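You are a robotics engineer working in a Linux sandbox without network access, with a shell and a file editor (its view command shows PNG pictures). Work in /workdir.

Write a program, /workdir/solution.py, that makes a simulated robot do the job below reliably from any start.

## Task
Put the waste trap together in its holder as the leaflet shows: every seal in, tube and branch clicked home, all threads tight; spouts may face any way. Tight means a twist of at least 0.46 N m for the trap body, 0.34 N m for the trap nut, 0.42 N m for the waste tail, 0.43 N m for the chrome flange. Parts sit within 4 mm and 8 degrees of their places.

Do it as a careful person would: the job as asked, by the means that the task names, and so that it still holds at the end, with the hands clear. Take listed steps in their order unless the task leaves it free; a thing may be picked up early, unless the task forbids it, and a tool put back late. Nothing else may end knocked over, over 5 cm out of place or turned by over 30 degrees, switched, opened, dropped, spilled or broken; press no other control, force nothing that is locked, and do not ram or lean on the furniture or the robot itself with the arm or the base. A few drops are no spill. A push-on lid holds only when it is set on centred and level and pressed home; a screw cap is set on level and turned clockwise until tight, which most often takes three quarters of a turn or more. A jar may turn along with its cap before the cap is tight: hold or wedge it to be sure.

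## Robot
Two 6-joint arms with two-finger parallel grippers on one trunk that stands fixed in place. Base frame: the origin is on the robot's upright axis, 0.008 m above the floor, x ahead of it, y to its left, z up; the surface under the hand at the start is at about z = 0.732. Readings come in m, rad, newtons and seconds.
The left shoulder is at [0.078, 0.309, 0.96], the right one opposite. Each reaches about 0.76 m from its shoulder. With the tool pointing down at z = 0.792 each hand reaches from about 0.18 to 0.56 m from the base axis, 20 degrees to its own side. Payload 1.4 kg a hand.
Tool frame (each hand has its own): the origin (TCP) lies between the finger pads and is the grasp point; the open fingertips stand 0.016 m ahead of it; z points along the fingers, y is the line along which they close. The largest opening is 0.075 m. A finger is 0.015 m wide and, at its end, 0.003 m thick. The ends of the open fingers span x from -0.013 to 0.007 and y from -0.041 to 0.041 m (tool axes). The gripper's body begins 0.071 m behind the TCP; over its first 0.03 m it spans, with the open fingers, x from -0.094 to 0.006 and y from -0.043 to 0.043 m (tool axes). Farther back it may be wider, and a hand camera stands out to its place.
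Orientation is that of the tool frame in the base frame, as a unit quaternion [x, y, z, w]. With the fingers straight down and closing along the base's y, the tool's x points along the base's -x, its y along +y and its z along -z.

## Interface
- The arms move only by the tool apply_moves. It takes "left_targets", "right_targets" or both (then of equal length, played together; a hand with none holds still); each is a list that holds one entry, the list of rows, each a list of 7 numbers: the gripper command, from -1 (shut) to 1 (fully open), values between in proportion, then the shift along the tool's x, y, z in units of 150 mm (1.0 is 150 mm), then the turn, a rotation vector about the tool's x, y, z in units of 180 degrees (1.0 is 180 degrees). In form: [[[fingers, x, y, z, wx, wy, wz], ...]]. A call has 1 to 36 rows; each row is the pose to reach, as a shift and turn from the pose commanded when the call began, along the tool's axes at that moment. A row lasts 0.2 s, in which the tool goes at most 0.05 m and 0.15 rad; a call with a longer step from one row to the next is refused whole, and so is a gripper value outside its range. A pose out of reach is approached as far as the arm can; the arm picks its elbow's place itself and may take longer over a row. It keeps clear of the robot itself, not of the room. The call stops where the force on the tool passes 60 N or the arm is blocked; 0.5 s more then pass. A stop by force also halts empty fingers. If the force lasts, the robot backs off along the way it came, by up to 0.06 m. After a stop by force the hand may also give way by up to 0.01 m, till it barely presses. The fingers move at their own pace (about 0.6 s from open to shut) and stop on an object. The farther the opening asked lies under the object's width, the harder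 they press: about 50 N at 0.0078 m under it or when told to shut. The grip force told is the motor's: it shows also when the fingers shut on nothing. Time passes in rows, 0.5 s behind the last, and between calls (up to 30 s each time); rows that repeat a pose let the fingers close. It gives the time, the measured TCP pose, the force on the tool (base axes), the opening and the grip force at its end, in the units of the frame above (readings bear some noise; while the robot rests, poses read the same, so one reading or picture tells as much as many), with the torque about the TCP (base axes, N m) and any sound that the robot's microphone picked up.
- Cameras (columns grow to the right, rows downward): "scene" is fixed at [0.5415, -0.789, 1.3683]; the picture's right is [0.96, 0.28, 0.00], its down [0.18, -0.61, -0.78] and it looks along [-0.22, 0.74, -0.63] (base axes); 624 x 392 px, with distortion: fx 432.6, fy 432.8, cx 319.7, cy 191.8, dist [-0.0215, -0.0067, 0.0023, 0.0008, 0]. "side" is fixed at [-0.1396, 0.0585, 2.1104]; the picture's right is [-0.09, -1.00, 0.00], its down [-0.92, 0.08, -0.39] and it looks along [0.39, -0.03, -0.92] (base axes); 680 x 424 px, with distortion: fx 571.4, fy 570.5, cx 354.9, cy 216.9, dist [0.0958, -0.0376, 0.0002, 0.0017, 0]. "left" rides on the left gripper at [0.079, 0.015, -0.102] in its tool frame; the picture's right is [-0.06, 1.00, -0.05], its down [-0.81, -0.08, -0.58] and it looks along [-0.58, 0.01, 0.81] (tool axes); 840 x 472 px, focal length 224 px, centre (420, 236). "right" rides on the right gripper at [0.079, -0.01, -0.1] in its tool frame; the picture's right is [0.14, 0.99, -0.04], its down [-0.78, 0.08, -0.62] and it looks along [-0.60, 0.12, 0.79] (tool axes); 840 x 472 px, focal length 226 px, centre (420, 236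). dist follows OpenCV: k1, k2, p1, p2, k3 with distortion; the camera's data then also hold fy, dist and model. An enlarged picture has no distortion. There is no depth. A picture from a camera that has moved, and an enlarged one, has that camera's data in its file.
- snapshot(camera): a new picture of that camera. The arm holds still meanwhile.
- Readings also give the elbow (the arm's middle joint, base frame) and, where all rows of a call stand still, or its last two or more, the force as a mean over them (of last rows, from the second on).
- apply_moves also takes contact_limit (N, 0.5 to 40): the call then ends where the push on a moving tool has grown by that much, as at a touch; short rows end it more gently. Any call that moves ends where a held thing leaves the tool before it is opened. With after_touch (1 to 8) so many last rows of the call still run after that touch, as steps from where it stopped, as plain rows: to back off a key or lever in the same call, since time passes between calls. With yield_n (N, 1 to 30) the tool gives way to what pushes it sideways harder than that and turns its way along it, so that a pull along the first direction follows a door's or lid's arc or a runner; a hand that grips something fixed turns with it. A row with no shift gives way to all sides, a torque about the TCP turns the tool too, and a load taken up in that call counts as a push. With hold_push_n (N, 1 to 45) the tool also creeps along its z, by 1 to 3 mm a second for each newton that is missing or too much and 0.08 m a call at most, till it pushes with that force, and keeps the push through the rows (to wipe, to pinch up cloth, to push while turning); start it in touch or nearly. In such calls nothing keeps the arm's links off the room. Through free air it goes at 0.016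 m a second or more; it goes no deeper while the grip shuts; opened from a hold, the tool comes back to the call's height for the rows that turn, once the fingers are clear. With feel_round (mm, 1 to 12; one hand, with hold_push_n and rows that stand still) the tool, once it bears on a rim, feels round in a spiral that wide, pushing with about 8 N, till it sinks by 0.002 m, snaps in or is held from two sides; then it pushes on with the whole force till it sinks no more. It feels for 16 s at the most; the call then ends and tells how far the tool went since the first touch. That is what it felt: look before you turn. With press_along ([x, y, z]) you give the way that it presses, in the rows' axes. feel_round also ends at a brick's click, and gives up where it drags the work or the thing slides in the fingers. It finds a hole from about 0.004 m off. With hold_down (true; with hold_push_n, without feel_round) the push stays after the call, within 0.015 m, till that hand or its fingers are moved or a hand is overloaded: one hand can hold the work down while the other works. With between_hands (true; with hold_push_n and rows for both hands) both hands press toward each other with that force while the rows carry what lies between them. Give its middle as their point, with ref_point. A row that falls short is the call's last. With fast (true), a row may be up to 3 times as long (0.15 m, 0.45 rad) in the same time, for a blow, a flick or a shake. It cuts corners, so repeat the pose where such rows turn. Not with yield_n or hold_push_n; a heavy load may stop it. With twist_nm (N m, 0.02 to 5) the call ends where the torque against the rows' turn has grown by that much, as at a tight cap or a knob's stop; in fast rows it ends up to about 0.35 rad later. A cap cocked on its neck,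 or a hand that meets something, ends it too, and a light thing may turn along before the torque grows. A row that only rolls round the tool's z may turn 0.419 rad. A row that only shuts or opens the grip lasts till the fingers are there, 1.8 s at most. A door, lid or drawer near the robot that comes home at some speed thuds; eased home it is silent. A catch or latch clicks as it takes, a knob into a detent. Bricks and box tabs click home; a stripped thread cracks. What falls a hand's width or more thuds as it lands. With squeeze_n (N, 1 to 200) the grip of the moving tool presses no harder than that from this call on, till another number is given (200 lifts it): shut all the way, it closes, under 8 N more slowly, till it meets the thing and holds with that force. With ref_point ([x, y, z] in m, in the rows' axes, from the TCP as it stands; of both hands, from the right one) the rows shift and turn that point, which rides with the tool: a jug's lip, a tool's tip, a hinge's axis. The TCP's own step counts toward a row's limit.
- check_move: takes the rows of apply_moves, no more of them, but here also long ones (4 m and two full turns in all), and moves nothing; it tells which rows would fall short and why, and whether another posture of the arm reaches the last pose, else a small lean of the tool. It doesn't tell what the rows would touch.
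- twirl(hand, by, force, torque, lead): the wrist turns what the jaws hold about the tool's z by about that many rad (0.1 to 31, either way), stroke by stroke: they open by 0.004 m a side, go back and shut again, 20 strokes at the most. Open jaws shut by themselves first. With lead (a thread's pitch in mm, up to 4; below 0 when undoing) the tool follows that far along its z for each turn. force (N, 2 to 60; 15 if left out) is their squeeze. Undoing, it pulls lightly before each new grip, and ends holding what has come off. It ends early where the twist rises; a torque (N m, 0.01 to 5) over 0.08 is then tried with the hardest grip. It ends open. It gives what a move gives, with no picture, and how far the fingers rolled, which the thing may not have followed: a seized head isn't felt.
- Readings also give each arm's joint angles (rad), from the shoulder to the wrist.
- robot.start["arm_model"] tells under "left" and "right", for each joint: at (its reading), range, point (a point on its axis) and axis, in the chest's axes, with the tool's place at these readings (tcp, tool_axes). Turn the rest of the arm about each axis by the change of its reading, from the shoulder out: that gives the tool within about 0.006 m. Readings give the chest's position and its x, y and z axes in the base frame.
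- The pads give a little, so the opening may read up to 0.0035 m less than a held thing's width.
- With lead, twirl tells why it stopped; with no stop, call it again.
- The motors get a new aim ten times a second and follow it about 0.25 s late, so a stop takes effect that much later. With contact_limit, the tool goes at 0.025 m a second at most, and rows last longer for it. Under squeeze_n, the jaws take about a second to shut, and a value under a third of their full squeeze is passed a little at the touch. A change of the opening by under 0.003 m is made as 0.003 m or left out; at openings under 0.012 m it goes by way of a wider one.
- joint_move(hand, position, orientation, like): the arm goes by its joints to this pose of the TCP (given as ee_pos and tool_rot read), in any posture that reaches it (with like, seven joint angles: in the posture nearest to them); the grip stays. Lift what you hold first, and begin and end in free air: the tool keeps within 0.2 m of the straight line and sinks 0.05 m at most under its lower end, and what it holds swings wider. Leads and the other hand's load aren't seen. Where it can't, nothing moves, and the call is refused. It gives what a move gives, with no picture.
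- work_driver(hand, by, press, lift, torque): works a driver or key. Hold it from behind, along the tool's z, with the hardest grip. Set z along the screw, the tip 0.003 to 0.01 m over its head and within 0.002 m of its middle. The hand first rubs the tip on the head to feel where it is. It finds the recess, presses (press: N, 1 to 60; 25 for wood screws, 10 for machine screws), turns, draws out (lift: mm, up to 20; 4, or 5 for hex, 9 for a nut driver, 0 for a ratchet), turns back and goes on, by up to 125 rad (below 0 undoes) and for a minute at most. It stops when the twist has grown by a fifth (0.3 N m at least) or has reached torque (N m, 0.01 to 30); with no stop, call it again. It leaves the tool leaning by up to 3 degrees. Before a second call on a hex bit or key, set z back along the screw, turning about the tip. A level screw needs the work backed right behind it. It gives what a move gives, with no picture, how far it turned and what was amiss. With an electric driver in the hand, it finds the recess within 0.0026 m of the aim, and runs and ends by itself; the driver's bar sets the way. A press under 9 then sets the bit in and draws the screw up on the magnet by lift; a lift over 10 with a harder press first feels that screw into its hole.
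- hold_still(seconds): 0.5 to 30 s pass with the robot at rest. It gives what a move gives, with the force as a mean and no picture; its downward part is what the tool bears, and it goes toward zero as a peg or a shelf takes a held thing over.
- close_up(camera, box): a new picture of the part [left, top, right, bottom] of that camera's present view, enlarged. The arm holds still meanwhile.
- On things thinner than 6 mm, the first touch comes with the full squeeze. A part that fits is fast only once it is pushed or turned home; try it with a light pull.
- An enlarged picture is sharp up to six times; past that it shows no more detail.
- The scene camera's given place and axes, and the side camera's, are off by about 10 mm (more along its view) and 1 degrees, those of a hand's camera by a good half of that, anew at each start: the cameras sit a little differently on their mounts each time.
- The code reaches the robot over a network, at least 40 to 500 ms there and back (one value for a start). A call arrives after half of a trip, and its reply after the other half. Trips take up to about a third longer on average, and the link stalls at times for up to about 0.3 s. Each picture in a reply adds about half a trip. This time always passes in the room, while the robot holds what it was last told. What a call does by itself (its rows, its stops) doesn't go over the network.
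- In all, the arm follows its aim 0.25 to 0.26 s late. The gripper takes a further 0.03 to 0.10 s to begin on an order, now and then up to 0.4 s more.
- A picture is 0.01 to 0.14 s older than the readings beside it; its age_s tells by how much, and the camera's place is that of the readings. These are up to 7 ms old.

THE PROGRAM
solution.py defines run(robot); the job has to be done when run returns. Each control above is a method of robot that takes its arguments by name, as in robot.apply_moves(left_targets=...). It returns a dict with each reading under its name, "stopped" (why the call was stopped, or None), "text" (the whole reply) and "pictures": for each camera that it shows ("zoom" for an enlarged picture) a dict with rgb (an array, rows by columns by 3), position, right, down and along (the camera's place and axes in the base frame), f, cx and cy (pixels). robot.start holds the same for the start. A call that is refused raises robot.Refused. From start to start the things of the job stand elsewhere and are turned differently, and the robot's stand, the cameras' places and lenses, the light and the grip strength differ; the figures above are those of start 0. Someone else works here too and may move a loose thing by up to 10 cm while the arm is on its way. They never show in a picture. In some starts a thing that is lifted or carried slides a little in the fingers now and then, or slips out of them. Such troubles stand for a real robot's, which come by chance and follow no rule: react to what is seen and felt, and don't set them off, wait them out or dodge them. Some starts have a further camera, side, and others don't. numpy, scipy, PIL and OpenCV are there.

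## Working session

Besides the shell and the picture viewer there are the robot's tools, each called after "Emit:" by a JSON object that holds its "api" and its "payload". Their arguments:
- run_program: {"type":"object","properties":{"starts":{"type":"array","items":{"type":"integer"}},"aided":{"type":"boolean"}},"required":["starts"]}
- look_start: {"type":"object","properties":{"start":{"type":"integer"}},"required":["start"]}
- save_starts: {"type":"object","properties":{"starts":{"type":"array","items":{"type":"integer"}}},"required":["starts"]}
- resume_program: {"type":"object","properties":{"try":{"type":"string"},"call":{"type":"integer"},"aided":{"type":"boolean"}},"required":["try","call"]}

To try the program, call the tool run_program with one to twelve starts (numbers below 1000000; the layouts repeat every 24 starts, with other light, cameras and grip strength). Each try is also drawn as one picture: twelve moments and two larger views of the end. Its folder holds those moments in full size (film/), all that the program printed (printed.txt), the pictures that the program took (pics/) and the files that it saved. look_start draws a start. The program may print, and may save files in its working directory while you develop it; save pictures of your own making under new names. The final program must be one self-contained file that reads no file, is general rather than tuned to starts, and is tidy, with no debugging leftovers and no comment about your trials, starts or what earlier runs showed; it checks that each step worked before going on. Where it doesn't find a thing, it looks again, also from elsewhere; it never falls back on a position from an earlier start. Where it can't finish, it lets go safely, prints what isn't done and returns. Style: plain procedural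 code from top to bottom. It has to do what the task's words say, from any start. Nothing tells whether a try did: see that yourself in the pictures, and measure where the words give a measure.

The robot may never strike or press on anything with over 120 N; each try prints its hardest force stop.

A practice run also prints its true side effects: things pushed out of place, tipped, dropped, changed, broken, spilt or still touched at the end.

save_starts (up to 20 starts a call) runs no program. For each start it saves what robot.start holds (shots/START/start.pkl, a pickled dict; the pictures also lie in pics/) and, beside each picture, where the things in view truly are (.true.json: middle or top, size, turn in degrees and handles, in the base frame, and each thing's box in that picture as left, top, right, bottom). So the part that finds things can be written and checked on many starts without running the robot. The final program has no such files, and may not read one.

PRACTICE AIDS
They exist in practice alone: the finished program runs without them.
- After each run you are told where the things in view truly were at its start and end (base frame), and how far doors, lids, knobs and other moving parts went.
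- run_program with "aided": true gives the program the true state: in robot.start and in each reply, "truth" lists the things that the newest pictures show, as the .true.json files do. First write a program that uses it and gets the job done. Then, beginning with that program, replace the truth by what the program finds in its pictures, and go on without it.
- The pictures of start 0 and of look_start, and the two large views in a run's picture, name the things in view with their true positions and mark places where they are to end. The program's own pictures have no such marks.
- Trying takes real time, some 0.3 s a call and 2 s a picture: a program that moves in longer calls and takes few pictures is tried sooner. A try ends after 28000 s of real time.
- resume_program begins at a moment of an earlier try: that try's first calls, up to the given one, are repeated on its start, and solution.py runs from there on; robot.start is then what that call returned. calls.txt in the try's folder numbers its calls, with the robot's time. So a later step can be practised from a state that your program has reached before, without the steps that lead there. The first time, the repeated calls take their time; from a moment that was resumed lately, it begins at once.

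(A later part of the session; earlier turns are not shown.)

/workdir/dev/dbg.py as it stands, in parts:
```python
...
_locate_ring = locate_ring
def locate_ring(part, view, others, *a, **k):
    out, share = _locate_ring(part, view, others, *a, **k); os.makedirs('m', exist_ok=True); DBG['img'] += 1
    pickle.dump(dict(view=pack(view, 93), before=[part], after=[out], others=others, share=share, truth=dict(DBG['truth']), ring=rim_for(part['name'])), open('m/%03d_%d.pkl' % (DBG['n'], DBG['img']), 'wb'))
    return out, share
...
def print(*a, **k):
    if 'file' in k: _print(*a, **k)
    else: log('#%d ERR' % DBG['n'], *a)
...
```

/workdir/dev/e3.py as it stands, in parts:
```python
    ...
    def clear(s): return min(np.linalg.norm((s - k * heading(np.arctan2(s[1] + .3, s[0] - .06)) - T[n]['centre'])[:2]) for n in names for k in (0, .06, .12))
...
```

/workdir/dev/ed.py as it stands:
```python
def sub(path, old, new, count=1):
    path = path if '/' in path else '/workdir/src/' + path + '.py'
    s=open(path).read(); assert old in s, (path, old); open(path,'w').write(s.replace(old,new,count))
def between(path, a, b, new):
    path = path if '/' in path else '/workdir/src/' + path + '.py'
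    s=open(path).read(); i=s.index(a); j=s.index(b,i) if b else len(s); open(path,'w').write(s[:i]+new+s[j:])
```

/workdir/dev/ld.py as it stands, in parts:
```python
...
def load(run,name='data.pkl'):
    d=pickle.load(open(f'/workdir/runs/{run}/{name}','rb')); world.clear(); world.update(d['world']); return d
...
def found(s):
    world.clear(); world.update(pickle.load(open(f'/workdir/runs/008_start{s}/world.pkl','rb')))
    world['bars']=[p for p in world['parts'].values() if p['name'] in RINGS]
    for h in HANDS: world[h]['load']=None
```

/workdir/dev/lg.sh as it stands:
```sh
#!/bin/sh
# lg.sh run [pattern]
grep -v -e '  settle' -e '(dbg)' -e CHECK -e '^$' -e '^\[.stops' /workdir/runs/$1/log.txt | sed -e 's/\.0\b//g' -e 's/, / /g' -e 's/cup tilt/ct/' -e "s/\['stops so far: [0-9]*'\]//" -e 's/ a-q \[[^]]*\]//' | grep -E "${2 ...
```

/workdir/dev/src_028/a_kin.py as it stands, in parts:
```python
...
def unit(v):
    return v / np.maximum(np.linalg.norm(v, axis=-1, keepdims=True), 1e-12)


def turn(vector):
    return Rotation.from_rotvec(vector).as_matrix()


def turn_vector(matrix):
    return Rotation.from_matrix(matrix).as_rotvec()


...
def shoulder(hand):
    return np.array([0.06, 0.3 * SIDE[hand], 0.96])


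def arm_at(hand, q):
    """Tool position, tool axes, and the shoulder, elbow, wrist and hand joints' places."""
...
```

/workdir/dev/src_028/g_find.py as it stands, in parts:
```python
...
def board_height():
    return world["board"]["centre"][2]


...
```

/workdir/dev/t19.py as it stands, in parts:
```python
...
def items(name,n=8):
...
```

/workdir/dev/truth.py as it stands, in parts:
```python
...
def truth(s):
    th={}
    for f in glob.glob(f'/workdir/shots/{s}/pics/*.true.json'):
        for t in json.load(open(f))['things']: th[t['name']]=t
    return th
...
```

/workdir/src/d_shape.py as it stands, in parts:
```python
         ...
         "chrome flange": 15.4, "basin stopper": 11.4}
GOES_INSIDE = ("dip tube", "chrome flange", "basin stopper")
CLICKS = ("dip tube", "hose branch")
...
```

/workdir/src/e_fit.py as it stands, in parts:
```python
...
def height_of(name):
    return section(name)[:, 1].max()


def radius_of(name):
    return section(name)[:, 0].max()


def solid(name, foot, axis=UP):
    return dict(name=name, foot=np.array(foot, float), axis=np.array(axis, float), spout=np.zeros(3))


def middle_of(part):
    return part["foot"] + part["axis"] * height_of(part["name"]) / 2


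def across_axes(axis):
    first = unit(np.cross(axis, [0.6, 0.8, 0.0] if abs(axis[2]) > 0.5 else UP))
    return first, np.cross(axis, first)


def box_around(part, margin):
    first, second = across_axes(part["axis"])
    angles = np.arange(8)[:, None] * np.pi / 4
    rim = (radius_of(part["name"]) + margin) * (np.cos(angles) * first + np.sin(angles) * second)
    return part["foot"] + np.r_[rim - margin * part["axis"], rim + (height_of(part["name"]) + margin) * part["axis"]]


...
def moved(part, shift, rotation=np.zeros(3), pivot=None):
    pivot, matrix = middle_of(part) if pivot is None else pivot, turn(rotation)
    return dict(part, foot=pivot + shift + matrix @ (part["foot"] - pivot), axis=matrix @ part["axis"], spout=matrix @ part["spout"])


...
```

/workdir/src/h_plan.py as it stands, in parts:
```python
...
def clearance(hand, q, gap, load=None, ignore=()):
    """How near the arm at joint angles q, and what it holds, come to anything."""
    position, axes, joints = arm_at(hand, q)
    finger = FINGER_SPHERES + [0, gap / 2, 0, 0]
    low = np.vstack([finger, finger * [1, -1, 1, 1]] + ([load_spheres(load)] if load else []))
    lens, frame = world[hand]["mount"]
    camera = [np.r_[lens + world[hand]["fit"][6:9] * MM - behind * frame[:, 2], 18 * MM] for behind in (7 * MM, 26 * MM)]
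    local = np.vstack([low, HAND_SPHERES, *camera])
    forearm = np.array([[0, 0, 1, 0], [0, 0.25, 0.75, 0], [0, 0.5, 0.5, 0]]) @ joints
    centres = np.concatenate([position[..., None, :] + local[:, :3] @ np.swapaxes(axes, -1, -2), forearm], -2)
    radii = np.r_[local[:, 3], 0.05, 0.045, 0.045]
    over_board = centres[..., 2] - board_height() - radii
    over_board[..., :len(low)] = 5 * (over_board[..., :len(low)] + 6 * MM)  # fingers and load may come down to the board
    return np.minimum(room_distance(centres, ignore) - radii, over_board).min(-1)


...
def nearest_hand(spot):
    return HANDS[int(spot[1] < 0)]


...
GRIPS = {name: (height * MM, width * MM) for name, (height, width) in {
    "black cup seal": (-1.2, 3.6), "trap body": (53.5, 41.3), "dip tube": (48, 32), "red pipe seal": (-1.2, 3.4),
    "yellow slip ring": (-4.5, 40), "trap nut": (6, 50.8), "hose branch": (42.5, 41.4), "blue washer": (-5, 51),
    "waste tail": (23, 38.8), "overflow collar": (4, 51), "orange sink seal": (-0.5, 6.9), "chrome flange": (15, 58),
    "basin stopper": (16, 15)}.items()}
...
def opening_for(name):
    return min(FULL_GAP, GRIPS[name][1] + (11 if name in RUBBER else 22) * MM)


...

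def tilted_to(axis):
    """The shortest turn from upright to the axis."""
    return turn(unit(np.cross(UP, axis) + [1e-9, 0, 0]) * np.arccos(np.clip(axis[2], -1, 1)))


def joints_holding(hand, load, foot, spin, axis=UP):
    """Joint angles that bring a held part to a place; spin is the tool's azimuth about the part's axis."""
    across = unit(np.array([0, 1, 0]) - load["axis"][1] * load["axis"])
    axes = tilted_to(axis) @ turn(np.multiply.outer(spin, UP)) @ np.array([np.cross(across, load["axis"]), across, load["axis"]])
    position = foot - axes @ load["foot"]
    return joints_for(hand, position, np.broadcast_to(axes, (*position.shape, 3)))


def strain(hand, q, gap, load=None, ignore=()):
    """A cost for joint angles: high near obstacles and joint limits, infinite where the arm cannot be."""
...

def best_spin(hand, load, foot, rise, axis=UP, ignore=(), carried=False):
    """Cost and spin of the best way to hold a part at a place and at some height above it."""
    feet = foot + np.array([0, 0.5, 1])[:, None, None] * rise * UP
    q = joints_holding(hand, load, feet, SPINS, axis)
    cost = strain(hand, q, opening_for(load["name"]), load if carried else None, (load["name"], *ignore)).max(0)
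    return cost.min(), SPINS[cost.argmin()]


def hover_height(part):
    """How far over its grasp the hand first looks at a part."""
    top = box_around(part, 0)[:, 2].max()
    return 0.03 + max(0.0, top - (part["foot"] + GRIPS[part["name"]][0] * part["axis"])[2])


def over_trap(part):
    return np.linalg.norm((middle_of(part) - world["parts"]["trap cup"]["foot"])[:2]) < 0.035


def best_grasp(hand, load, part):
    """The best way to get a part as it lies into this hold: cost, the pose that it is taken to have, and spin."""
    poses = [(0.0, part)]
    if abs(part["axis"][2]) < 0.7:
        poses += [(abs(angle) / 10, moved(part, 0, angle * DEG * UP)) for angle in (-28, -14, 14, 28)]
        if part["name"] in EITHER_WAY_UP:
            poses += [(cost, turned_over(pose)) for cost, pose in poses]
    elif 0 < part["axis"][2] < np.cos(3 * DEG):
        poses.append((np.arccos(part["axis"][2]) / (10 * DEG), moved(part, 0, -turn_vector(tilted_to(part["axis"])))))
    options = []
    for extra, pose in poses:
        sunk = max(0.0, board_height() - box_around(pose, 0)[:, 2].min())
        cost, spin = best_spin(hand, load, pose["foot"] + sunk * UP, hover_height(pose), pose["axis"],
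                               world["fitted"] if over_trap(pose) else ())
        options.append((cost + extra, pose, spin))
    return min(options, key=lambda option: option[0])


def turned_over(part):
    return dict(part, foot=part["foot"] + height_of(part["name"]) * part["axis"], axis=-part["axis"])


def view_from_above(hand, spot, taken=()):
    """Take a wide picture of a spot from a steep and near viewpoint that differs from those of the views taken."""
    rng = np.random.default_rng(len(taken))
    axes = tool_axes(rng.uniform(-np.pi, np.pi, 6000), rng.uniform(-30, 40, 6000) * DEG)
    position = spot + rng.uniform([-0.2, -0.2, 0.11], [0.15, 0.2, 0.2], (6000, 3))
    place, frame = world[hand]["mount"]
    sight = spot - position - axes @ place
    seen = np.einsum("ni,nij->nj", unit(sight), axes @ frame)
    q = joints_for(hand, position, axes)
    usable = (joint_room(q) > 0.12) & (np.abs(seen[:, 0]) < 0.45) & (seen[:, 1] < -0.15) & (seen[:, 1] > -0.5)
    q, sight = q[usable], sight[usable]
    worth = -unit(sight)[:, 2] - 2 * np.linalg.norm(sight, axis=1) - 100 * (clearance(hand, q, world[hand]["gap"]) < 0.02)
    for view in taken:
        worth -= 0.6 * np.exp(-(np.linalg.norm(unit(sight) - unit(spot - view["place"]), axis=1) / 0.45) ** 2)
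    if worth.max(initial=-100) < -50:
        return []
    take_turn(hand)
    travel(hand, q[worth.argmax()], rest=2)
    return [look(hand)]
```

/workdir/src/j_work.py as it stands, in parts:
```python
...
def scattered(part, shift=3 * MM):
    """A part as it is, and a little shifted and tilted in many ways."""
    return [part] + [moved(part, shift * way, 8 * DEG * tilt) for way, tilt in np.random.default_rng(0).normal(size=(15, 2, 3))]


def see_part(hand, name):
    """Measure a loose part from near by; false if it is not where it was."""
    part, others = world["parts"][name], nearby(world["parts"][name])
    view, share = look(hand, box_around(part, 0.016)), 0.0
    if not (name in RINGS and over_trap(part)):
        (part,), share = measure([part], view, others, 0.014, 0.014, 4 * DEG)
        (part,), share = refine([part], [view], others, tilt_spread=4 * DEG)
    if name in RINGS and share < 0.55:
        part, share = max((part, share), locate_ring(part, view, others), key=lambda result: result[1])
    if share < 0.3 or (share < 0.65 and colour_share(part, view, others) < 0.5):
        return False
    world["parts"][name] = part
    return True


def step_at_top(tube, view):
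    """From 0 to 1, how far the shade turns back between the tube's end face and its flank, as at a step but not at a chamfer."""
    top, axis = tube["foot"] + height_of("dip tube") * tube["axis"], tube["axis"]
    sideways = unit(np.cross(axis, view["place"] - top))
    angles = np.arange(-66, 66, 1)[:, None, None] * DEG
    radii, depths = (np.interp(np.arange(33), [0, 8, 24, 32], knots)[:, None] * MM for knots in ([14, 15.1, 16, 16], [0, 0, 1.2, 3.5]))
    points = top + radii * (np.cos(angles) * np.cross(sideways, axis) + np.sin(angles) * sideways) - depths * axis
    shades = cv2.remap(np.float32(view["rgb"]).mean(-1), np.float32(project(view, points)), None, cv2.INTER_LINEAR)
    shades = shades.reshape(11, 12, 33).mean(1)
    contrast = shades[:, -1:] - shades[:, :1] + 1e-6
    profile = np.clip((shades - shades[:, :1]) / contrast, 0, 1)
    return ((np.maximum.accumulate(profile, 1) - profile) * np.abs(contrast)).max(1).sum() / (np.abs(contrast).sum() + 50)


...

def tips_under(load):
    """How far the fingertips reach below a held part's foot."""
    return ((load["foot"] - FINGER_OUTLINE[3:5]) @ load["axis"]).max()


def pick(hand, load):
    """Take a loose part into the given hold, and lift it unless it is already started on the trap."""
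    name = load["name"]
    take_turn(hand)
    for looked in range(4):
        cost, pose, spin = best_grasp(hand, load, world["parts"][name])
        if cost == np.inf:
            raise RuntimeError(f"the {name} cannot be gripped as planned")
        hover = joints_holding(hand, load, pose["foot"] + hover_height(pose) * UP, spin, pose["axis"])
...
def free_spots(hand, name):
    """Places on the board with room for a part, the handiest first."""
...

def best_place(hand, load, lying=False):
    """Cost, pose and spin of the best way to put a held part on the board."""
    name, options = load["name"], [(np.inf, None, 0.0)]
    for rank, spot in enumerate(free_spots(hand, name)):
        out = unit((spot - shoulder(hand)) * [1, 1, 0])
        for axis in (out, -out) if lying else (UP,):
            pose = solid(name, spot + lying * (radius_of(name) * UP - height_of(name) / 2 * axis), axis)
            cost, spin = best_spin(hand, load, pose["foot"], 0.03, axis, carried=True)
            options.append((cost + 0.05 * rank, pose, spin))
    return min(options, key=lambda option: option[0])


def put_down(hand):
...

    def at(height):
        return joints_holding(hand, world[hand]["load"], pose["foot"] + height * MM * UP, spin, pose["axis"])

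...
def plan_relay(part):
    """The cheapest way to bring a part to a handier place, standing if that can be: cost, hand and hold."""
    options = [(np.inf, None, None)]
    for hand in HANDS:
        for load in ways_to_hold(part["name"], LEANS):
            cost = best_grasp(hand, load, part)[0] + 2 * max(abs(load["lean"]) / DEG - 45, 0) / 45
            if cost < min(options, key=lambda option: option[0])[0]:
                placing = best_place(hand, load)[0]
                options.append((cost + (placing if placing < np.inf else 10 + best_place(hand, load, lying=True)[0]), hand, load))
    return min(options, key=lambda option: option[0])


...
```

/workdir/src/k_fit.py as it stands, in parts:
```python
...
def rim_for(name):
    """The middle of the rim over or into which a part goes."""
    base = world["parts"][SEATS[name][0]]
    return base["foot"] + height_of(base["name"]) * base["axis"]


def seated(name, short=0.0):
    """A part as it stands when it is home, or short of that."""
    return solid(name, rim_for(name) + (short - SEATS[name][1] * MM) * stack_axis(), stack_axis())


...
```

```bash
cd /workdir && cat src/f_cal.py; cat dev/mock.py; cat dev/t11.py; cat dev/ld.py
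```

```text
# ---------------------------------------------------------------- self-calibration

# Poses from which the left hand looks over the board: x, y, z, azimuth, lean. The right hand mirrors them.
SURVEY_POSES = [(0.33, 0.33, 0.96, 5, 0), (0.40, 0.36, 0.93, 80, -25), (0.47, 0.20, 0.93, 45, 25),
                (0.38, 0.10, 0.91, 55, -15), (0.27, 0.12, 0.90, -15, 0), (0.41, 0.03, 0.91, -30, 10),
                (0.52, 0.15, 0.97, -25, 30), (0.50, 0.10, 0.90, 10, 50), (0.43, 0.20, 0.91, -110, -20), (0.50, 0.36, 0.93, -60, 20)]
PARK = np.array([0.9, -0.1, 1.75, 1.3, 0.0, 0.0])
# An arm's fit: six joint offsets (degrees), its camera's shift (mm) and turn (degrees), and the sag of three joints.
FIT_SPREAD = np.array([2.0] * 6 + [0.3] * 3 + [0.6] * 3 + [0.6] * 3)
FINGER_OUTLINE = np.array([(6.6, 16.3, -31.3), (6.4, 7.6, -10.3), (6.6, 2.4, 16.3), (5.6, 0, 16.5), (-6.3, 0, 15.8),
                           (-31, 0.8, -12)]) * MM


def park_joints(hand):
    return PARK * [SIDE[hand], 1, 1, 1, 1, 1]


def survey_joints(hand, pose):
    x, y, z, azimuth, lean = pose
    return joints_for(hand, np.array([x, y * SIDE[hand], z]), tool_axes(azimuth * SIDE[hand] * DEG, lean * DEG))


def clear_of_hand(view):
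    """A mask of the pixels that do not show the camera's own hand."""
    position, axes, _ = arm_at(view["hand"], view["q"])
    outline = np.array([[0.007, 0.05, 0.025], [0.01, 0.075, -0.06], [0.01, 0.075, -0.14]])
    outline = project(view, position + np.r_[outline, outline[::-1] * [1, -1, 1]] @ axes.T)
    return cv2.fillPoly(np.ones(view["rgb"].shape[:2], np.uint8), [np.int32(outline)], 0)


def features(view):
    gray, mask = cv2.cvtColor(view["rgb"], cv2.COLOR_RGB2GRAY), clear_of_hand(view)
    points, codes = cv2.SIFT_create(2000, contrastThreshold=0.015, enable_precise_upscale=True).detectAndCompute(gray, mask)
    flat = (np.array([point.pt for point in points]) - view["centre"]) / view["f"]
    return np.c_[flat, np.ones(len(flat))], np.sqrt(codes / codes.sum(1, keepdims=True))


def shared_features(views):
    """Pairs of sight lines, in their cameras' axes, that two views have of one spot."""
    found, pairs = [features(view) for view in views], []
    for i, (lines_i, codes_i) in enumerate(found):
        for j, (lines_j, codes_j) in enumerate(found[:i]):
            distance = 2 - 2 * codes_i @ codes_j.T
            best, (first, second) = distance.argmin(1), np.partition(distance, 1, axis=1)[:, :2].T
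            good = (first < 0.62 * second) & (distance.argmin(0)[best] == np.arange(len(best)))
            a, b = lines_i[good], lines_j[best[good]]
            near = np.abs(miss_angles(views[i], views[j], unit(a), unit(b))) < 9 * DEG
            if near.sum() < 20:
                continue
            _, agree = cv2.findEssentialMat(a[near, :2], b[near, :2], np.eye(3), cv2.RANSAC, 0.999, 1.2 / views[i]["f"])
            if agree is not None and agree.sum() >= 15:
                chosen = np.flatnonzero(near)[agree.ravel() > 0]
                chosen = chosen[::1 + len(chosen) // 80]
                pairs.append((i, j, unit(a[chosen]), unit(b[chosen])))
    return pairs


def miss_angles(one, other, a, b):
    """By what angle sight lines of two views miss each other."""
    base, a, b = unit(other["place"] - one["place"]), a @ one["axes"].T, b @ other["axes"].T
    normal_a, normal_b = np.cross(base, a), np.cross(base, b)
    return (normal_a * b).sum(1) / np.sqrt((normal_a ** 2).sum(1) + (normal_b ** 2).sum(1) + 1e-3)


def robust_fit(residuals, start, spread, scales, step=1e-3):
    """Gauss-Newton with a prior about the start and a Cauchy loss whose scale shrinks."""
    values = np.array(start, float)
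    for scale in scales:
        now = residuals(values)
        slopes = np.transpose([(residuals(values + step * e) - now) / step for e in np.eye(len(values))])
        weighted = slopes / (1 + (now / scale) ** 2)[:, None]
        values = values - np.linalg.solve(weighted.T @ slopes + np.diag(spread ** -2.0),
                                          weighted.T @ now + (values - start) / spread ** 2)
    return values


def finger_edges(hand, q, gap):
    position, axes, _ = arm_at(hand, q)
    sides = np.diff(FINGER_OUTLINE, axis=0)
    counts = np.ceil(np.linalg.norm(sides, axis=1) / (1.4 * MM)).astype(int)
    shares = np.concatenate([(np.arange(count) + 0.5) / count for count in counts])[:, None]
    directions = np.repeat(sides, counts, axis=0)
    points = np.repeat(FINGER_OUTLINE[:-1], counts, axis=0) + shares * directions + [0, gap / 2, 0]
    return position + np.r_[points, points * [1, -1, 1]] @ axes.T, unit(np.r_[directions, directions * [1, -1, 1]]) @ axes.T


def finger_mask(view):
    mask = np.zeros(view["rgb"].shape[:2], np.uint8)
    for finger in np.split(project(view, finger_edges(view["hand"], view["q"], view["gap"])[0]), 2):
        cv2.fillConvexPoly(mask, cv2.convexHull(np.int32(finger)), 1)
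    return cv2.dilate(mask, np.ones((9, 9))) > 0


def calibrate_mount(view):
    """Find where a camera sits on its hand from the fingers' outline in its picture."""
    hand = view["hand"]
    position, axes, _ = arm_at(hand, view["q"])
    points, directions = finger_edges(hand, view["q"], view["gap"])
    rough = rough_shift(view, points, directions, 22 * MM, 20 * MM)
    shift, _, share = fit_edges([(view, points + rough, directions)], position + rough, 5 * MM, 0.6 * DEG)
    if share > 0.6:
        world[hand]["fit"][6:9] -= (rough + shift) @ axes / MM
    return share > 0.6


def calibrate(views):
    """Fit both arms' joint errors and camera mounts so that the sight lines of all views meet."""
    pairs = shared_features(views)

    def residuals(values):
        for view in views:
            locate_camera(view, values.reshape(2, -1)[HANDS.index(view["hand"])])
        return np.concatenate([miss_angles(views[i], views[j], a, b) for i, j, a, b in pairs]) / (0.25 * DEG)

    values = robust_fit(residuals, np.concatenate([world[hand]["fit"] for hand in HANDS]), np.tile(FIT_SPREAD, 2), [10, 5, 3, 2, 1, 0.7, 0.5, 0.5])
    for hand, fit in zip(HANDS, values.reshape(2, -1)):
        world[hand]["fit"] = fit
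    return np.median(np.abs(residuals(values)))
# offline smoke test: perfect kinematics, vision stubbed.  mock.py start
exec(open('/workdir/dev/ld.py').read())
os.makedirs('/tmp/mock',exist_ok=True); os.chdir('/tmp/mock')
class Robot:
    class Refused(Exception): pass
    def __init__(s):
        s.pose={h:list(arm_at(h,world[h]['aim'])[:2]) for h in HANDS}; s.gap={h:.05 for h in HANDS}; s.t=0; s.turned=0; s.pics=0; s.n=0; s.name=None
    def reply(s,**k):
        r=dict(time_s=s.t,stopped=None,text='heard: snap' if s.name in CLICKS and world['left']['load'] is None and s.n%5==0 or s.name in CLICKS and s.n%7==0 else '',pictures={},truth=[dict(name='trap cup',centre=[0,0,0],foot_top_z=[0,0],tilt=0,yaw=0)])
        for h in HANDS:
            r.update({h+'_ee_pos':s.pose[h][0],h+'_tool_rot':Rotation.from_matrix(s.pose[h][1]).as_quat(),h+'_ft_force':[0,0,2],h+'_ft_torque':[0,0,1.0*(s.turned>15)],h+'_gripper_force':0,h+'_joint angles':[0]*7,
                      h+'_finger_gap':max(s.gap[h],GRIPS[s.name][1]-.001 if s.name else 0)})
        s.n+=1; return dict(r,**k)
    def apply_moves(s,**k):
        for h in HANDS:
            if h+'_targets' in k:
                rows=np.array(k[h+'_targets'][0]); assert 1<=len(rows)<=36 and np.isfinite(rows).all() and np.abs(rows[:,0]).max()<=1+1e-12,rows
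                p0,R0=s.pose[h]; p,R=p0,R0
                for r in rows:
                    p1,R1=p0+R0@r[1:4]*.15,R0@turn(r[4:]*np.pi)
                    assert np.linalg.norm(p1-p)<=.05 and np.linalg.norm(turn_vector(R1@R.T))<=.15,(np.linalg.norm(p1-p),np.linalg.norm(turn_vector(R1@R.T)))
                    if 'twist_nm' in k: s.turned-=turn_vector(R1@R.T)[2]
                    p,R=p1,R1
                s.pose[h]=[p,R]; s.gap[h]=(rows[-1,0]+1)/2*.075; s.t+=.2*len(rows)+.7
        return s.reply()
    def pic(s,h):
        p,R=s.pose[h]; place,frame=world[h]['mount']; A=R@frame; s.pics+=1; s.t+=.3
        return dict(rgb=np.zeros((472,840,3),np.uint8),f=224,cx=420,cy=236,position=p+R@place,right=A[:,0],down=A[:,1],along=A[:,2])
    def snapshot(s,camera): return dict(pictures={camera:s.pic(camera)})
    def close_up(s,camera,box): return dict(pictures={'zoom':s.pic(camera)})
    def joint_move(s,hand,position,orientation,like): return s.reply()
    def hold_still(s,seconds): s.t+=seconds; return s.reply()
def measure(parts,view,others=(),*a,**k): group_edges(parts,view,others); return parts,.9
def refine(parts,views,others=(),*a,**k): return parts,.9
_cs=colour_share
def colour_share(*a): _cs(*a); return 1.
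_lr=locate_ring
def locate_ring(p,*a): return p,.9
JOINT_LAG=JOINT_LAG*1e-3; JOINT_DROOP=JOINT_DROOP*0; JOINT_PLAY=JOINT_PLAY*0
exec(open('/workdir/dev/dbg.py').read()); DBG.update(max=3000,verbose=0)
for s in map(int,sys.argv[1:]):
    found(s); world.update(fitted=['trap cup'],missing=set(),heard='')
    for h in HANDS: world[h].update(lead=0.,play=0.,stopped=True,aim=park_joints(h))
    R=world['robot']=Robot(); world['reply']=R.reply(); DBG['calls']=0; out=[]
    for name in SEATS:
        R.name,R.turned=name,0; t0,n0,p0,c0=R.t,R.n,R.pics,time.process_time()
        try: fit(name)
        except RuntimeError as e: _print('ERR',e); world['parts'][name]=seated(name); world['fitted'].append(name)
        out.append('%s %ds %dc %dp cpu%d'%(name.split()[0],R.t-t0,R.n-n0,R.pics-p0,time.process_time()-c0))
    _print(s,'total',int(R.t),R.n,R.pics,out)
exec(open('/workdir/dev/ld.py').read())
for s in map(int,sys.argv[1:]):
    found(s); world['fitted']=['trap cup']; out=[]; t0=time.time()
    for name in SEATS:
        p=world['parts'][name]; c,h,l=plan_fitting(p); o='%s %.1f'%(name.split()[0 if name in RINGS else -1][:4],c)+(' %s%d'%(h[0],round(l['lean']/DEG)) if c<np.inf else '')
        if c<np.inf and name in TIGHT: o+=' r%d'%(np.ptp(spin_range(h,l))/DEG)
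        if c>=6:
            t=time.time(); c,h,l=plan_relay(p); o+=' RELAY %.1f'%c+(' %s%d'%(h[0],round(l['lean']/DEG)) if c<np.inf else '')+' (%.0fs)'%(time.time()-t)
        out.append(o); world['parts'][name]=seated(name); world['fitted'].append(name)
    print(s,'%.0fs'%(time.time()-t0),' | '.join(out))
import glob,pickle,sys,os
for _f in sorted(glob.glob('/workdir/src/[a-y]_*.py')): exec(compile(open(_f).read(),_f,'exec'))
np.set_printoptions(precision=3,suppress=True,linewidth=200)
def load(run,name='data.pkl'):
    d=pickle.load(open(f'/workdir/runs/{run}/{name}','rb')); world.clear(); world.update(d['world']); return d
def mont(out,ims,cols,sc=1,labels=None):
    ims=[cv2.resize(i,None,fx=sc,fy=sc,interpolation=cv2.INTER_AREA) for i in ims]
    H=max(i.shape[0] for i in ims);W=max(i.shape[1] for i in ims)
    g=np.zeros((-(-len(ims)//cols)*H,cols*W,3),np.uint8)
    for k,i in enumerate(ims):
        y,x=k//cols*H,k%cols*W; g[y:y+i.shape[0],x:x+i.shape[1]]=i
        cv2.putText(g,str(labels[k] if labels else k),(x+3,y+14),0,.45,(255,0,255),1)
    cv2.imwrite(out,g[:,:,::-1])
def draw(view,parts,others=(),im=None,col=(255,0,0),rad=1):
    im=view['rgb'].copy() if im is None else im
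    P,_=group_edges(parts,view,others)
    for u in project(view,P): cv2.circle(im,(int(round(u[0]*16)),int(round(u[1]*16))),rad*16 if rad else 6,col,-1,cv2.LINE_AA,4)
    return im
def tsolid(t):
    c=np.array([*t['centre'][:2],t['foot_top_z'][0]])
    if t['name'] in('trap body','hose branch','overflow collar'): c=c-heading(t['yaw']*DEG)*(t['size'][0]-t['size'][1])/2
    return solid(t['name'],c)
def unpack(v):
    if v['rgb'].ndim<3: v['rgb']=cv2.imdecode(v['rgb'],1)
    return v
sys.path.insert(0,'/workdir/dev'); import truth as TR, time
def survey_data(s):
    d=load(f'008_start{s}'); f=pickle.load(open(f'/workdir/runs/008_start{s}/fit.pkl','rb'))
    for h in HANDS: world[h]['fit']=f[h]
    T=TR.truth(s); T.update(d['truth'])
    return [locate_camera(unpack(v)) for v in d['views']],T
def rigid(A,B,scale=False):
    a,b=A.mean(0),B.mean(0); U,S,Vt=np.linalg.svd((B-b).T@(A-a)); D=np.eye(len(a)); D[-1,-1]=np.linalg.det(U@Vt); R=U@D@Vt
    k=(S*np.diag(D)).sum()/((A-a)**2).sum() if scale else 1
    return k*R,b-k*R@a
def top_map(views,parts,area=None):
    area=world['board']['area'] if area is None else area; z=board_height()+.014
    w=view_weights(views,area,z)**2; w/=w.sum(0)+1e-6; im=np.uint8(sum(a[...,None]*from_above(v,v['rgb'],area,z) for v,a in zip(views,w)))
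    u=lambda p:tuple(int(x) for x in np.round((p[:2]-area[0])/CELL)[::-1])
    for p in parts:
        if abs(p['axis'][2])>.7: cv2.circle(im,u(p['foot']),int(radius_of(p['name'])/CELL)+2,(255,0,255),1)
        else: cv2.line(im,u(p['foot']),u(p['foot']+p['axis']*height_of(p['name'])),(255,0,0),2)
        if p['spout'].any(): cv2.line(im,u(p['foot']),u(p['foot']+.05*p['spout']),(255,0,0),2)
        if 'bar' in p: cv2.line(im,u(p['foot']-.035*p['bar']),u(p['foot']+.035*p['bar']),(255,0,0),1)
        cv2.putText(im,p['name'].split()[0 if p['name'] in RINGS else -1][:4]+'%.0f'%(100*p.get('score',0)),u(middle_of(p)+[.045,-.035,0]),0,.5,(255,255,0),1)
    return im
def found(s):
    world.clear(); world.update(pickle.load(open(f'/workdir/runs/008_start{s}/world.pkl','rb')))
    world['bars']=[p for p in world['parts'].values() if p['name'] in RINGS]
    for h in HANDS: world[h]['load']=None
```

View /workdir/start0/pics/000_scene.png

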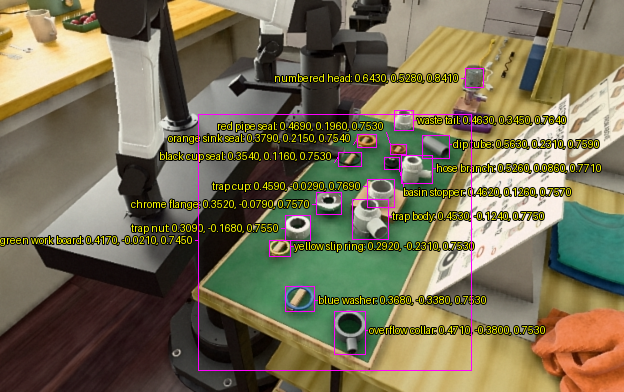

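```bash
cd /workdir && grep -n "finger_mask\|EITHER_WAY_UP\|BORES" src/*.py; cat dev/truth.py; cat dev/t23.py | head -40; for r in 028 029 030 031; do grep -h "click push" runs/${r}_*/log.txt | awk '{print $3,$4,$5,$6,$8,$9,$10}' | tr '\n' ';' | cut -c1-900; echo; done
```

```text
src/d_shape.py:54:BORES = {"black cup seal": 26, "trap body": 26.2, "dip tube": 16, "red pipe seal": 16.6, "yellow slip ring": 16.5, "trap nut": 16.5,
src/f_cal.py:89:def finger_mask(view):
src/h_plan.py:127:EITHER_WAY_UP = (*RINGS, "dip tube", "overflow collar")
src/h_plan.py:197:        if part["name"] in EITHER_WAY_UP:
src/i_survey.py:40:    if name not in EITHER_WAY_UP:
src/k_fit.py:155:        return over_rim(hand, spin, -heading(spin), side * offset, height, tilt * min(3.7 / BORES[name], 13 * DEG))
src/k_fit.py:191:        return over_rim(hand, spin, low, offset, far_side + drop / 2, drop / (2 * BORES[name]))
import json,pickle,glob
import numpy as np
def truth(s):
    th={}
    for f in glob.glob(f'/workdir/shots/{s}/pics/*.true.json'):
        for t in json.load(open(f))['things']: th[t['name']]=t
    return th
def start(s): return pickle.load(open(f'/workdir/shots/{s}/start.pkl','rb'))
NAMES=['trap cup','black cup seal','trap body','dip tube','red pipe seal','yellow slip ring','trap nut','hose branch','blue washer','waste tail','overflow collar','orange sink seal','chrome flange','basin stopper']
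exec(open('/workdir/dev/ld.py').read())
idx=pickle.load(open('dev/idx.pkl','rb')); world.update(pickle.load(open('dev/sv/0.pkl','rb'))[1]); R={}
for x in idx[('dip tube',)]:
    d=pickle.load(open(x[0],'rb')); v=unpack(d['view']); (p,),s=refine(d['after'],[v],d['others'],tilt_spread=4*DEG)
    ang=np.arccos(unit(v['place']-p['foot']-.07*p['axis'])@p['axis'])/DEG
    if ang>85 or s<.5: continue
    R.setdefault(x[0].split('/')[1],[]).append((int(ang),round(float(step_at_top(p,v))*100),d['truth']['dip tube']['tilt']))
for k,v in R.items(): print(k,max(t for _,_,t in v)>120,min(t for _,_,t in v)<60,' '.join('%d:%d'%x[:2] for x in v[:12]))



4 [-0.1, 0.3, 4.6] [-1.0, -1.0, -26.0];8 [-0.9, -0.2, 9.1] [-1.0, -1.0, -26.0];12 [-0.8, 0.2, 11.5] [-1.0, -1.0, -26.0];16 [0.0, -0.3, 16.2] [-1.0, -1.0, -27.0];20 [-0.6, -0.7, 20.9] [-1.0, 0.0, -27.0];24 [1.3, 0.7, 23.7] [-1.0, 1.0, -27.0];4 [0.3, 0.4, 4.1] [-1.0, -0.0, -26.0];8 [-1.0, 1.5, 5.4] [-1.0, -0.0, -27.0];4 [0.0, 0.5, 3.9] [-1.0, -0.0, -28.0];8 [-0.5, 0.5, 9.1] [-1.0, -0.0, -28.0];12 [-1.1, 0.1, 12.6] [-1.0, -0.0, -28.0];16 [0.1, -1.5, 15.3] [-1.0, -0.0, -28.0];20 [-1.0, 2.1, 20.7] [-1.0, -0.0, -27.0];24 [0.0, 0.1, 20.9] [-1.0, -0.0, -27.0];28 [0.0, -0.1, 22.1] [-1.0, -0.0, -27.0];4 [-0.3, 0.2, 4.2] [-1.0, 1.0, -28.0];8 [1.2, -0.2, 11.1] [-1.0, -0.0, -28.0];12 [0.6, -0.1, 13.7] [-1.0, 1.0, -28.0];16 [-0.3, -0.5, 15.0] [-1.0, 1.0, -27.0];20 [-0.4, 0.0, 18.4] [-1.0, 1.0, -27.0];24 [0.6, -0.2, 20.6] [-1.0, 1.0, -27.0];28 [1.4, -0.5, 21.8] [-1.0, 0.0, -27.0];4 [1.8, -0.8, 6.0] [-1
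grep: runs/030_*/log.txt: No such file or directory
```

```bash
cd /workdir && cp -r src dev/src_bak_$(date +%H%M) && cat > /tmp/e1.py <<'EOF'
exec(open('/workdir/dev/ed.py').read())
between('f_cal','def finger_mask','def calibrate_mount','')
between('d_shape','BORES = ','GOES_INSIDE','''BORES = {"black cup seal": 26.2, "trap body": 26.2, "dip tube": 16, "red pipe seal": 17, "yellow slip ring": 17, "trap nut": 16.5,
         "hose branch": 16.6, "blue washer": 21.6, "waste tail": 21.6, "overflow collar": 20.3, "orange sink seal": 20.6,
         "chrome flange": 15.4, "basin stopper": 11.4}
''')
sub('h_plan','"black cup seal": (-1.2, 3.6)','"black cup seal": (-1.2, 3.3)')
sub('h_plan','"red pipe seal": (-1.2, 3.4)','"red pipe seal": (-1.2, 3)')
sub('h_plan','(-0.5, 6.9)','(-0.5, 6.5)')
sub('h_plan','EITHER_WAY_UP = (*RINGS, "dip tube", "overflow collar")','EITHER_WAY_UP = (*RINGS, "overflow collar")')
sub('j_work','locate_ring(part, view, others), key','locate_ring(scattered(part), view, others), key')
sub('/workdir/dev/dbg.py','''def locate_ring(part, view, others, *a, **k):
    out, share = _locate_ring(part, view, others, *a, **k);''','''def locate_ring(guesses, view, others, *a, **k):
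    part = guesses[0]; out, share = _locate_ring(guesses, view, others, *a, **k);''')
sub('/workdir/dev/mock.py','def locate_ring(p,*a): return p,.9','def locate_ring(p,*a): return p[0],.9')
EOF
python3 /tmp/e1.py; sh dev/lg.sh 031_start12 'PICK|ERR|picked' 130 | head -20; sh dev/lg.sh 031_start13 'PICK|ERR|picked' 130 | sed -n 5,12p; for s in 1 2 3 5 14; do sh dev/lg.sh 031_start$s 'PICK dip' 130 | head -3; done
```

```text
#63 PICK black cup seal left lean 15 1 t 134
#71 picked gap 2.9 off [-3.2 -0.8 -0.3] [1.6 -0.9 -0.4]
#85 PICK trap body left lean 20 0 t 190
#95 picked gap 40 off [1 -0.3 -0.3] [-0.3 0.9 0.1]
#139 PICK dip tube left lean 54 0 t 307
#150 ERR Mishap: the grasp missed the dip tube.
#150 PICK dip tube left lean 52 0 t 324
#160 ERR Mishap: the grasp missed the dip tube.
#160 PICK dip tube left lean 52 0 t 338
#170 ERR Mishap: the grasp missed the dip tube.
#170 PICK dip tube left lean 52 0 t 353
#180 ERR Mishap: the grasp missed the dip tube.
#180 PICK dip tube left lean 52 0 t 367
#190 ERR Mishap: the grasp missed the dip tube.
#190 PICK dip tube left lean 52 0 t 381
#200 ERR Mishap: the grasp missed the dip tube.
#200 PICK dip tube left lean 52 0 t 395
#210 ERR Mishap: the grasp missed the dip tube.
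#210 PICK dip tube left lean 52 0 t 410
#220 ERR Mishap: the grasp missed the dip tube.
#179 PICK dip tube left lean -50 0 t 382
#183 ERR Mishap: the dip tube is not where it was.
#189 PICK dip tube left lean -45 0 t 408
#200 ERR Mishap: the grasp missed the dip tube.
#200 PICK dip tube left lean -40 0 t 430
#211 ERR Mishap: the grasp missed the dip tube.
#211 PICK dip tube left lean -40 0 t 447
#222 ERR Mishap: the grasp missed the dip tube.
#234 PICK dip tube left lean -45 0 t 295
#257 PICK dip tube right lean 40 0 t 332
#96 PICK dip tube left lean -60 0 t 162
#114 PICK dip tube left lean 20 0 t 192
#141 PICK dip tube left lean 20 0 t 228
#133 PICK dip tube left lean -45 0 t 231
#149 PICK dip tube left lean 40 0 t 256
#177 PICK dip tube left lean 40 0 t 293
#185 PICK dip tube left lean -50 0 t 276
#194 PICK dip tube left lean -55 0 t 295
#212 PICK dip tube left lean -55 0 t 326
#168 PICK dip tube right lean -45 0 t 332
#191 PICK dip tube right lean 25 0 t 366
```

```bash
cd /workdir && cat > /tmp/t.py <<'EOF'
exec(open('/workdir/dev/ld.py').read())
for s in range(24):
    T=TR.truth(s); t=T.get('dip tube'); c=T['trap cup']['centre']
    if not t: print(s,'none'); continue
    p=np.array(t['centre']); h=nearest_hand(p); d=p-shoulder(h)
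    print(s,t['centre'],t['size'],t['yaw'],t.get('tilt'),'reach %.2f az %.0f'%(np.hypot(*d[:2]),np.arctan2(d[1],d[0])/DEG),'cup reach %.2f'%np.hypot(*(np.array(c)-shoulder(nearest_hand(c)))[:2]), {k:v for k,v in t.items() if k not in('centre','size','yaw','tilt','name','box')} if s<2 else '')
EOF
python3 /tmp/t.py
```

```text
0 [0.563, 0.231, 0.759] [0.032, 0.032, 0.07] -1.0 90 reach 0.51 az -8 cup reach 0.48 {'foot_top_z': [0.743, 0.775]}
1 [0.725, 0.091, 0.763] [0.032, 0.032, 0.07] -132.0 90 reach 0.70 az -17 cup reach 0.56 {'foot_top_z': [0.747, 0.779]}
2 [0.421, 0.227, 0.758] [0.032, 0.032, 0.07] -69.0 90 reach 0.37 az -11 cup reach 0.46 
3 [0.673, 0.227, 0.776] [0.032, 0.032, 0.07] -116.0 90 reach 0.62 az -7 cup reach 0.56 
4 [0.609, 0.172, 0.76] [0.032, 0.032, 0.07] 142.0 90 reach 0.56 az -13 cup reach 0.52 
5 [0.587, 0.313, 0.758] [0.032, 0.032, 0.07] -162.0 90 reach 0.53 az 1 cup reach 0.54 
6 [0.376, 0.094, 0.771] [0.032, 0.032, 0.07] 173.0 90 reach 0.38 az -33 cup reach 0.52 Traceback (most recent call last):
  File "/tmp/t.py", line 3, in <module>
    T=TR.truth(s); t=T.get('dip tube'); c=T['trap cup']['centre']
                                          ~^^^^^^^^^^^^
KeyError: 'trap cup'
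```

```bash
cd /workdir && cat > /tmp/t.py <<'EOF'
exec(open('/workdir/dev/ld.py').read())
for s in range(24):
    T=TR.truth(s); t=T.get('dip tube'); c=T.get('trap cup',{}).get('centre'); b=T.get('green work board')
    W=None
    if s<12: found(s); W=world
    elif os.path.exists(f'dev/sv/{s}.pkl'): W=pickle.load(open(f'dev/sv/{s}.pkl','rb'))[1]
    p=np.array(t['centre']) if t else middle_of(W['parts']['dip tube']) if W else None
    if p is None: print(s); continue
    o=''
    if W: a=W['parts']['dip tube']['axis']; o='heading %.0f (board %.0f)'%(np.arctan2(a[1],a[0])/DEG%180, np.arctan2(*W['board']['axes'][1::-1,0])/DEG); c=W['parts']['trap cup']['foot']
    print(s,p[:2],' '.join('%s %.2f az %.0f'%(h[0],np.hypot(*(p-shoulder(h))[:2]),np.arctan2(*(p-shoulder(h))[1::-1])/DEG) for h in HANDS),'cup %.2f'%np.hypot(*(np.array(c)-shoulder(nearest_hand(c)))[:2]) if c is not None else '',o)
EOF
python3 /tmp/t.py
```

```text
0 [0.563 0.231] l 0.51 az -8 r 0.73 az 47 cup 0.49 heading 140 (board -11)
1 [0.725 0.091] l 0.70 az -17 r 0.77 az 30 cup 0.56 heading 144 (board -8)
2 [0.421 0.227] l 0.37 az -11 r 0.64 az 56 cup 0.45 heading 8 (board 13)
3 [0.673 0.227] l 0.62 az -7 r 0.81 az 41 cup 0.57 heading 144 (board -10)
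4 [0.609 0.172] l 0.56 az -13 r 0.72 az 41 cup 0.53 heading 48 (board -11)
5 [0.587 0.313] l 0.53 az 1 r 0.81 az 49 cup 0.54 heading 104 (board 8)
6 [0.376 0.094] l 0.38 az -33 r 0.51 az 51 cup 0.52 heading 76 (board 5)
7 [0.333 0.039] l 0.38 az -44 r 0.44 az 51 cup 0.48 heading 60 (board 5)
8 [0.525 0.269] l 0.47 az -4 r 0.73 az 51 cup 0.44 heading 8 (board -8)
9 [0.471 0.039] l 0.49 az -32 r 0.53 az 40 cup 0.58 heading 76 (board -11)
10 [0.563 0.207] l 0.51 az -10 r 0.71 az 45 cup 0.55 heading 80 (board -4)
11 [0.558 0.416] l 0.51 az 13 r 0.87 az 55 cup 0.55 heading 140 (board 10)
12 [0.452 0.515] l 0.45 az 29 r 0.90 az 64 cup 0.48 heading 132 (board 12)
13 [0.667 0.091] l 0.64 az -19 r 0.72 az 33 cup 0.57 heading 0 (board 4)
14 [ 0.486 -0.011] l 0.53 az -36 r 0.51 az 34 cup 0.48 heading 44 (board -13)
15 [0.634 0.256] l 0.58 az -4 r 0.80 az 44 cup 0.51 heading 48 (board -3)
16 [0.354 0.023] l 0.40 az -43 r 0.44 az 48 cup 0.46 heading 108 (board 1)
17 [0.517 0.104] l 0.50 az -23 r 0.61 az 41 cup 0.53 
18 [0.513 0.264] l 0.45 az -5 r 0.72 az 51 cup 0.46 
19 [0.449 0.036] l 0.47 az -34 r 0.51 az 41  
20 [0.55  0.083] l 0.54 az -24 r 0.62 az 38 cup 0.49 
21 [0.527 0.462] l 0.49 az 19 r 0.89 az 58 cup 0.51 
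22 [0.524 0.276] l 0.46 az -3 r 0.74 az 51 cup 0.49 
23 [0.367 0.42 ] l 0.33 az 21 r 0.78 az 67 cup 0.54 
```

```bash
cd /workdir && cat > /tmp/e2.py <<'EOF'
exec(open('/workdir/dev/ed.py').read())
sub('h_plan','''    over_board[..., :len(low)] = 5 * (over_board[..., :len(low)] + 6 * MM)  # fingers and load may come down to the board
''','''    leeway = np.where(np.arange(len(low)) < 2 * len(finger), 1 * MM, 6 * MM)
    over_board[..., :len(low)] = 5 * (over_board[..., :len(low)] + leeway)  # fingers and load may come down to the board
''')
between('j_work','def tips_under','def pick','')
sub('h_plan','def tilted_to','''def tips_under(load):
    """How far the fingertips reach below a held part's foot."""
    return ((load["foot"] - FINGER_OUTLINE[3:5]) @ load["axis"]).max()


def tilted_to''')
sub('d_shape','def across_axes','''def is_lying(part):
    return abs(part["axis"][2]) < 0.7


def turned_over(part):
    return dict(part, foot=top_of(part), axis=-part["axis"])


def across_axes''')
sub('d_shape','def is_lying','''def top_of(part):
    return part["foot"] + part["axis"] * height_of(part["name"])


def is_lying''')
between('h_plan','def turned_over','def view_from_above','')
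between('h_plan','def best_spin','def hover_height','''def best_spin(hand, load, pose, rise, ignore=(), carried=False):
    """Cost and spin of the best way to hold a part in a pose and at some height above that."""
    support = board_height() + (0 if is_lying(pose) else max(tips_under(load) + 3 * MM, 0))
    sunk = max(support - box_around(pose, 0)[:, 2].min(), -6 * MM * is_lying(pose))
    feet = pose["foot"] + (sunk + np.array([0, 0.5, 1])[:, None, None] * rise) * UP
    q = joints_holding(hand, load, feet, SPINS, pose["axis"])
    cost = strain(hand, q, opening_for(load["name"]), load if carried else None, (load["name"], *ignore)).max(0)
    return cost.min(), SPINS[cost.argmin()]


''')
between('h_plan','def best_grasp','def view_from_above','''def best_grasp(hand, load, part):
    """The best way to get a part as it lies into this hold: cost, the pose that it is taken to have, and spin."""
    poses = [(0.0, part)]
    if is_lying(part):
        gripped = part["foot"] + ((PINCH - load["foot"]) @ load["axis"]) * part["axis"]
        poses += [((angle / 16) ** 2, moved(part, 0, angle * DEG * UP, gripped)) for angle in (-36, -24, -12, 12, 24, 36)]
        if part["name"] in EITHER_WAY_UP:
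            poses += [(cost, turned_over(pose)) for cost, pose in poses]
    elif 0 < part["axis"][2] < np.cos(3 * DEG):
        poses.append((np.arccos(part["axis"][2]) / (10 * DEG), moved(part, 0, -turn_vector(tilted_to(part["axis"])))))
    options = []
    for extra, pose in poses:
        cost, spin = best_spin(hand, load, pose, hover_height(pose), world["fitted"] if over_trap(pose) else ())
        options.append((cost + extra, pose, spin))
    return min(options, key=lambda option: option[0])


''')
between('j_work','def best_place','    def at(height)','''def best_place(hand, load):
    """Cost, pose and spin of the best way to stand a held part on the board, or else to lay it with its top toward the arm."""
    name, options = load["name"], [(np.inf, None, 0.0)]
    spots = free_spots(hand, name)
    for lying, angle, extra in ((0, 0, 0), (1, 0, 10), (1, 40, 12), (1, -40, 12), (1, 80, 16), (1, -80, 16)):
        for rank, spot in enumerate(spots if min(option[0] for option in options) > extra else []):
            axis = turn(angle * DEG * UP) @ unit((shoulder(hand) - spot) * [1, 1, 0]) if lying else UP
            pose = solid(name, spot + lying * (radius_of(name) * UP - height_of(name) / 2 * axis), axis)
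            cost, spin = best_spin(hand, load, pose, 0.03, carried=True)
            options.append((cost + extra + 0.05 * rank, pose, spin))
    return min(options, key=lambda option: option[0])


def put_down(hand):
    """Stand the held part on a free spot of the board, or lay it there."""
    cost, pose, spin = best_place(hand, world[hand]["load"])
    if cost == np.inf:
        raise RuntimeError(f"there is no place to put the {world[hand]['load']['name']} down")

''')
sub('j_work','''                placing = best_place(hand, load)[0]
                options.append((cost + (placing if placing < np.inf else 10 + best_place(hand, load, lying=True)[0]), hand, load))''','''                options.append((cost + best_place(hand, load)[0], hand, load))''')
sub('k_fit','''    base = world["parts"][SEATS[name][0]]
    return base["foot"] + height_of(base["name"]) * base["axis"]''','''    return top_of(world["parts"][SEATS[name][0]])''')
sub('j_work','top, axis = tube["foot"] + height_of("dip tube") * tube["axis"], tube["axis"]','top, axis = top_of(tube), tube["axis"]')
EOF
python3 /tmp/e2.py
cat > dev/t24.py <<'EOF'
# relay plans for the lying tube, both ways round
exec(open('/workdir/dev/ld.py').read())
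def wld(s):
    if s<12: found(s)
    else: world.clear(); world.update(pickle.load(open(f'/workdir/dev/sv/{s}.pkl','rb'))[1])
    world['fitted']=['trap cup']
    for n in list(SEATS)[:2]: world['parts'][n]=seated(n); world['fitted'].append(n)
for s in map(int,sys.argv[1:]):
  for flip in (0,1):
    wld(s); n='dip tube'; t0=time.time()
    if flip: world['parts'][n]=turned_over(world['parts'][n])
    p=world['parts'][n]; h=nearest_hand(p['foot']); d=p['foot']-shoulder(h)
    out=['r%.2f rel %.0f'%(np.hypot(*d[:2]),((np.arctan2(p['axis'][1],p['axis'][0])-np.arctan2(d[1],d[0]))/DEG+180)%360-180)]
    for k in range(4):
        p=world['parts'][n]; c,h,l=plan_relay(p)
        if c==np.inf: out.append('NONE'); break
        g,pose,spin=best_grasp(h,l,p); A=arm_at(h,joints_holding(h,l,pose['foot'],spin,pose['axis']))[1]; del world['parts'][n]; pc,new,sp=best_place(h,l); world['parts'][n]=new
        out.append('%s%d g%.1f(turn %.0f roll %.0f) p%.1f'%(h[0],round(l['lean']/DEG),g,np.arccos(min(1,pose['axis']@p['axis']))/DEG,np.arcsin(A[2,1])/DEG,pc))
        if not is_lying(new): break
    print(s,flip,'%.0fs'%(time.time()-t0),' | '.join(out),flush=True)
EOF
(python3 dev/t24.py 0 1 2 3 4 5 6 7 8 > /tmp/a.txt & python3 dev/t24.py 9 10 11 12 13 14 15 16 > /tmp/b.txt; wait); cat /tmp/a.txt /tmp/b.txt
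```

```text
Traceback (most recent call last):
  File "/tmp/e2.py", line 13, in <module>
    sub('d_shape','def across_axes','''def is_lying(part):
    ~~~^^^^^^^^^^^^^^^^^^^^^^^^^^^^^^^^^^^^^^^^^^^^^^^^^^^
  File "<string>", line 3, in sub
AssertionError: ('/workdir/src/d_shape.py', 'def across_axes')
Traceback (most recent call last):
  File "/workdir/dev/t24.py", line 19, in <module>
    if not is_lying(new): break
           ^^^^^^^^
NameError: name 'is_lying' is not defined
Traceback (most recent call last):
  File "/workdir/dev/t24.py", line 19, in <module>
    if not is_lying(new): break
           ^^^^^^^^
NameError: name 'is_lying' is not defined
```

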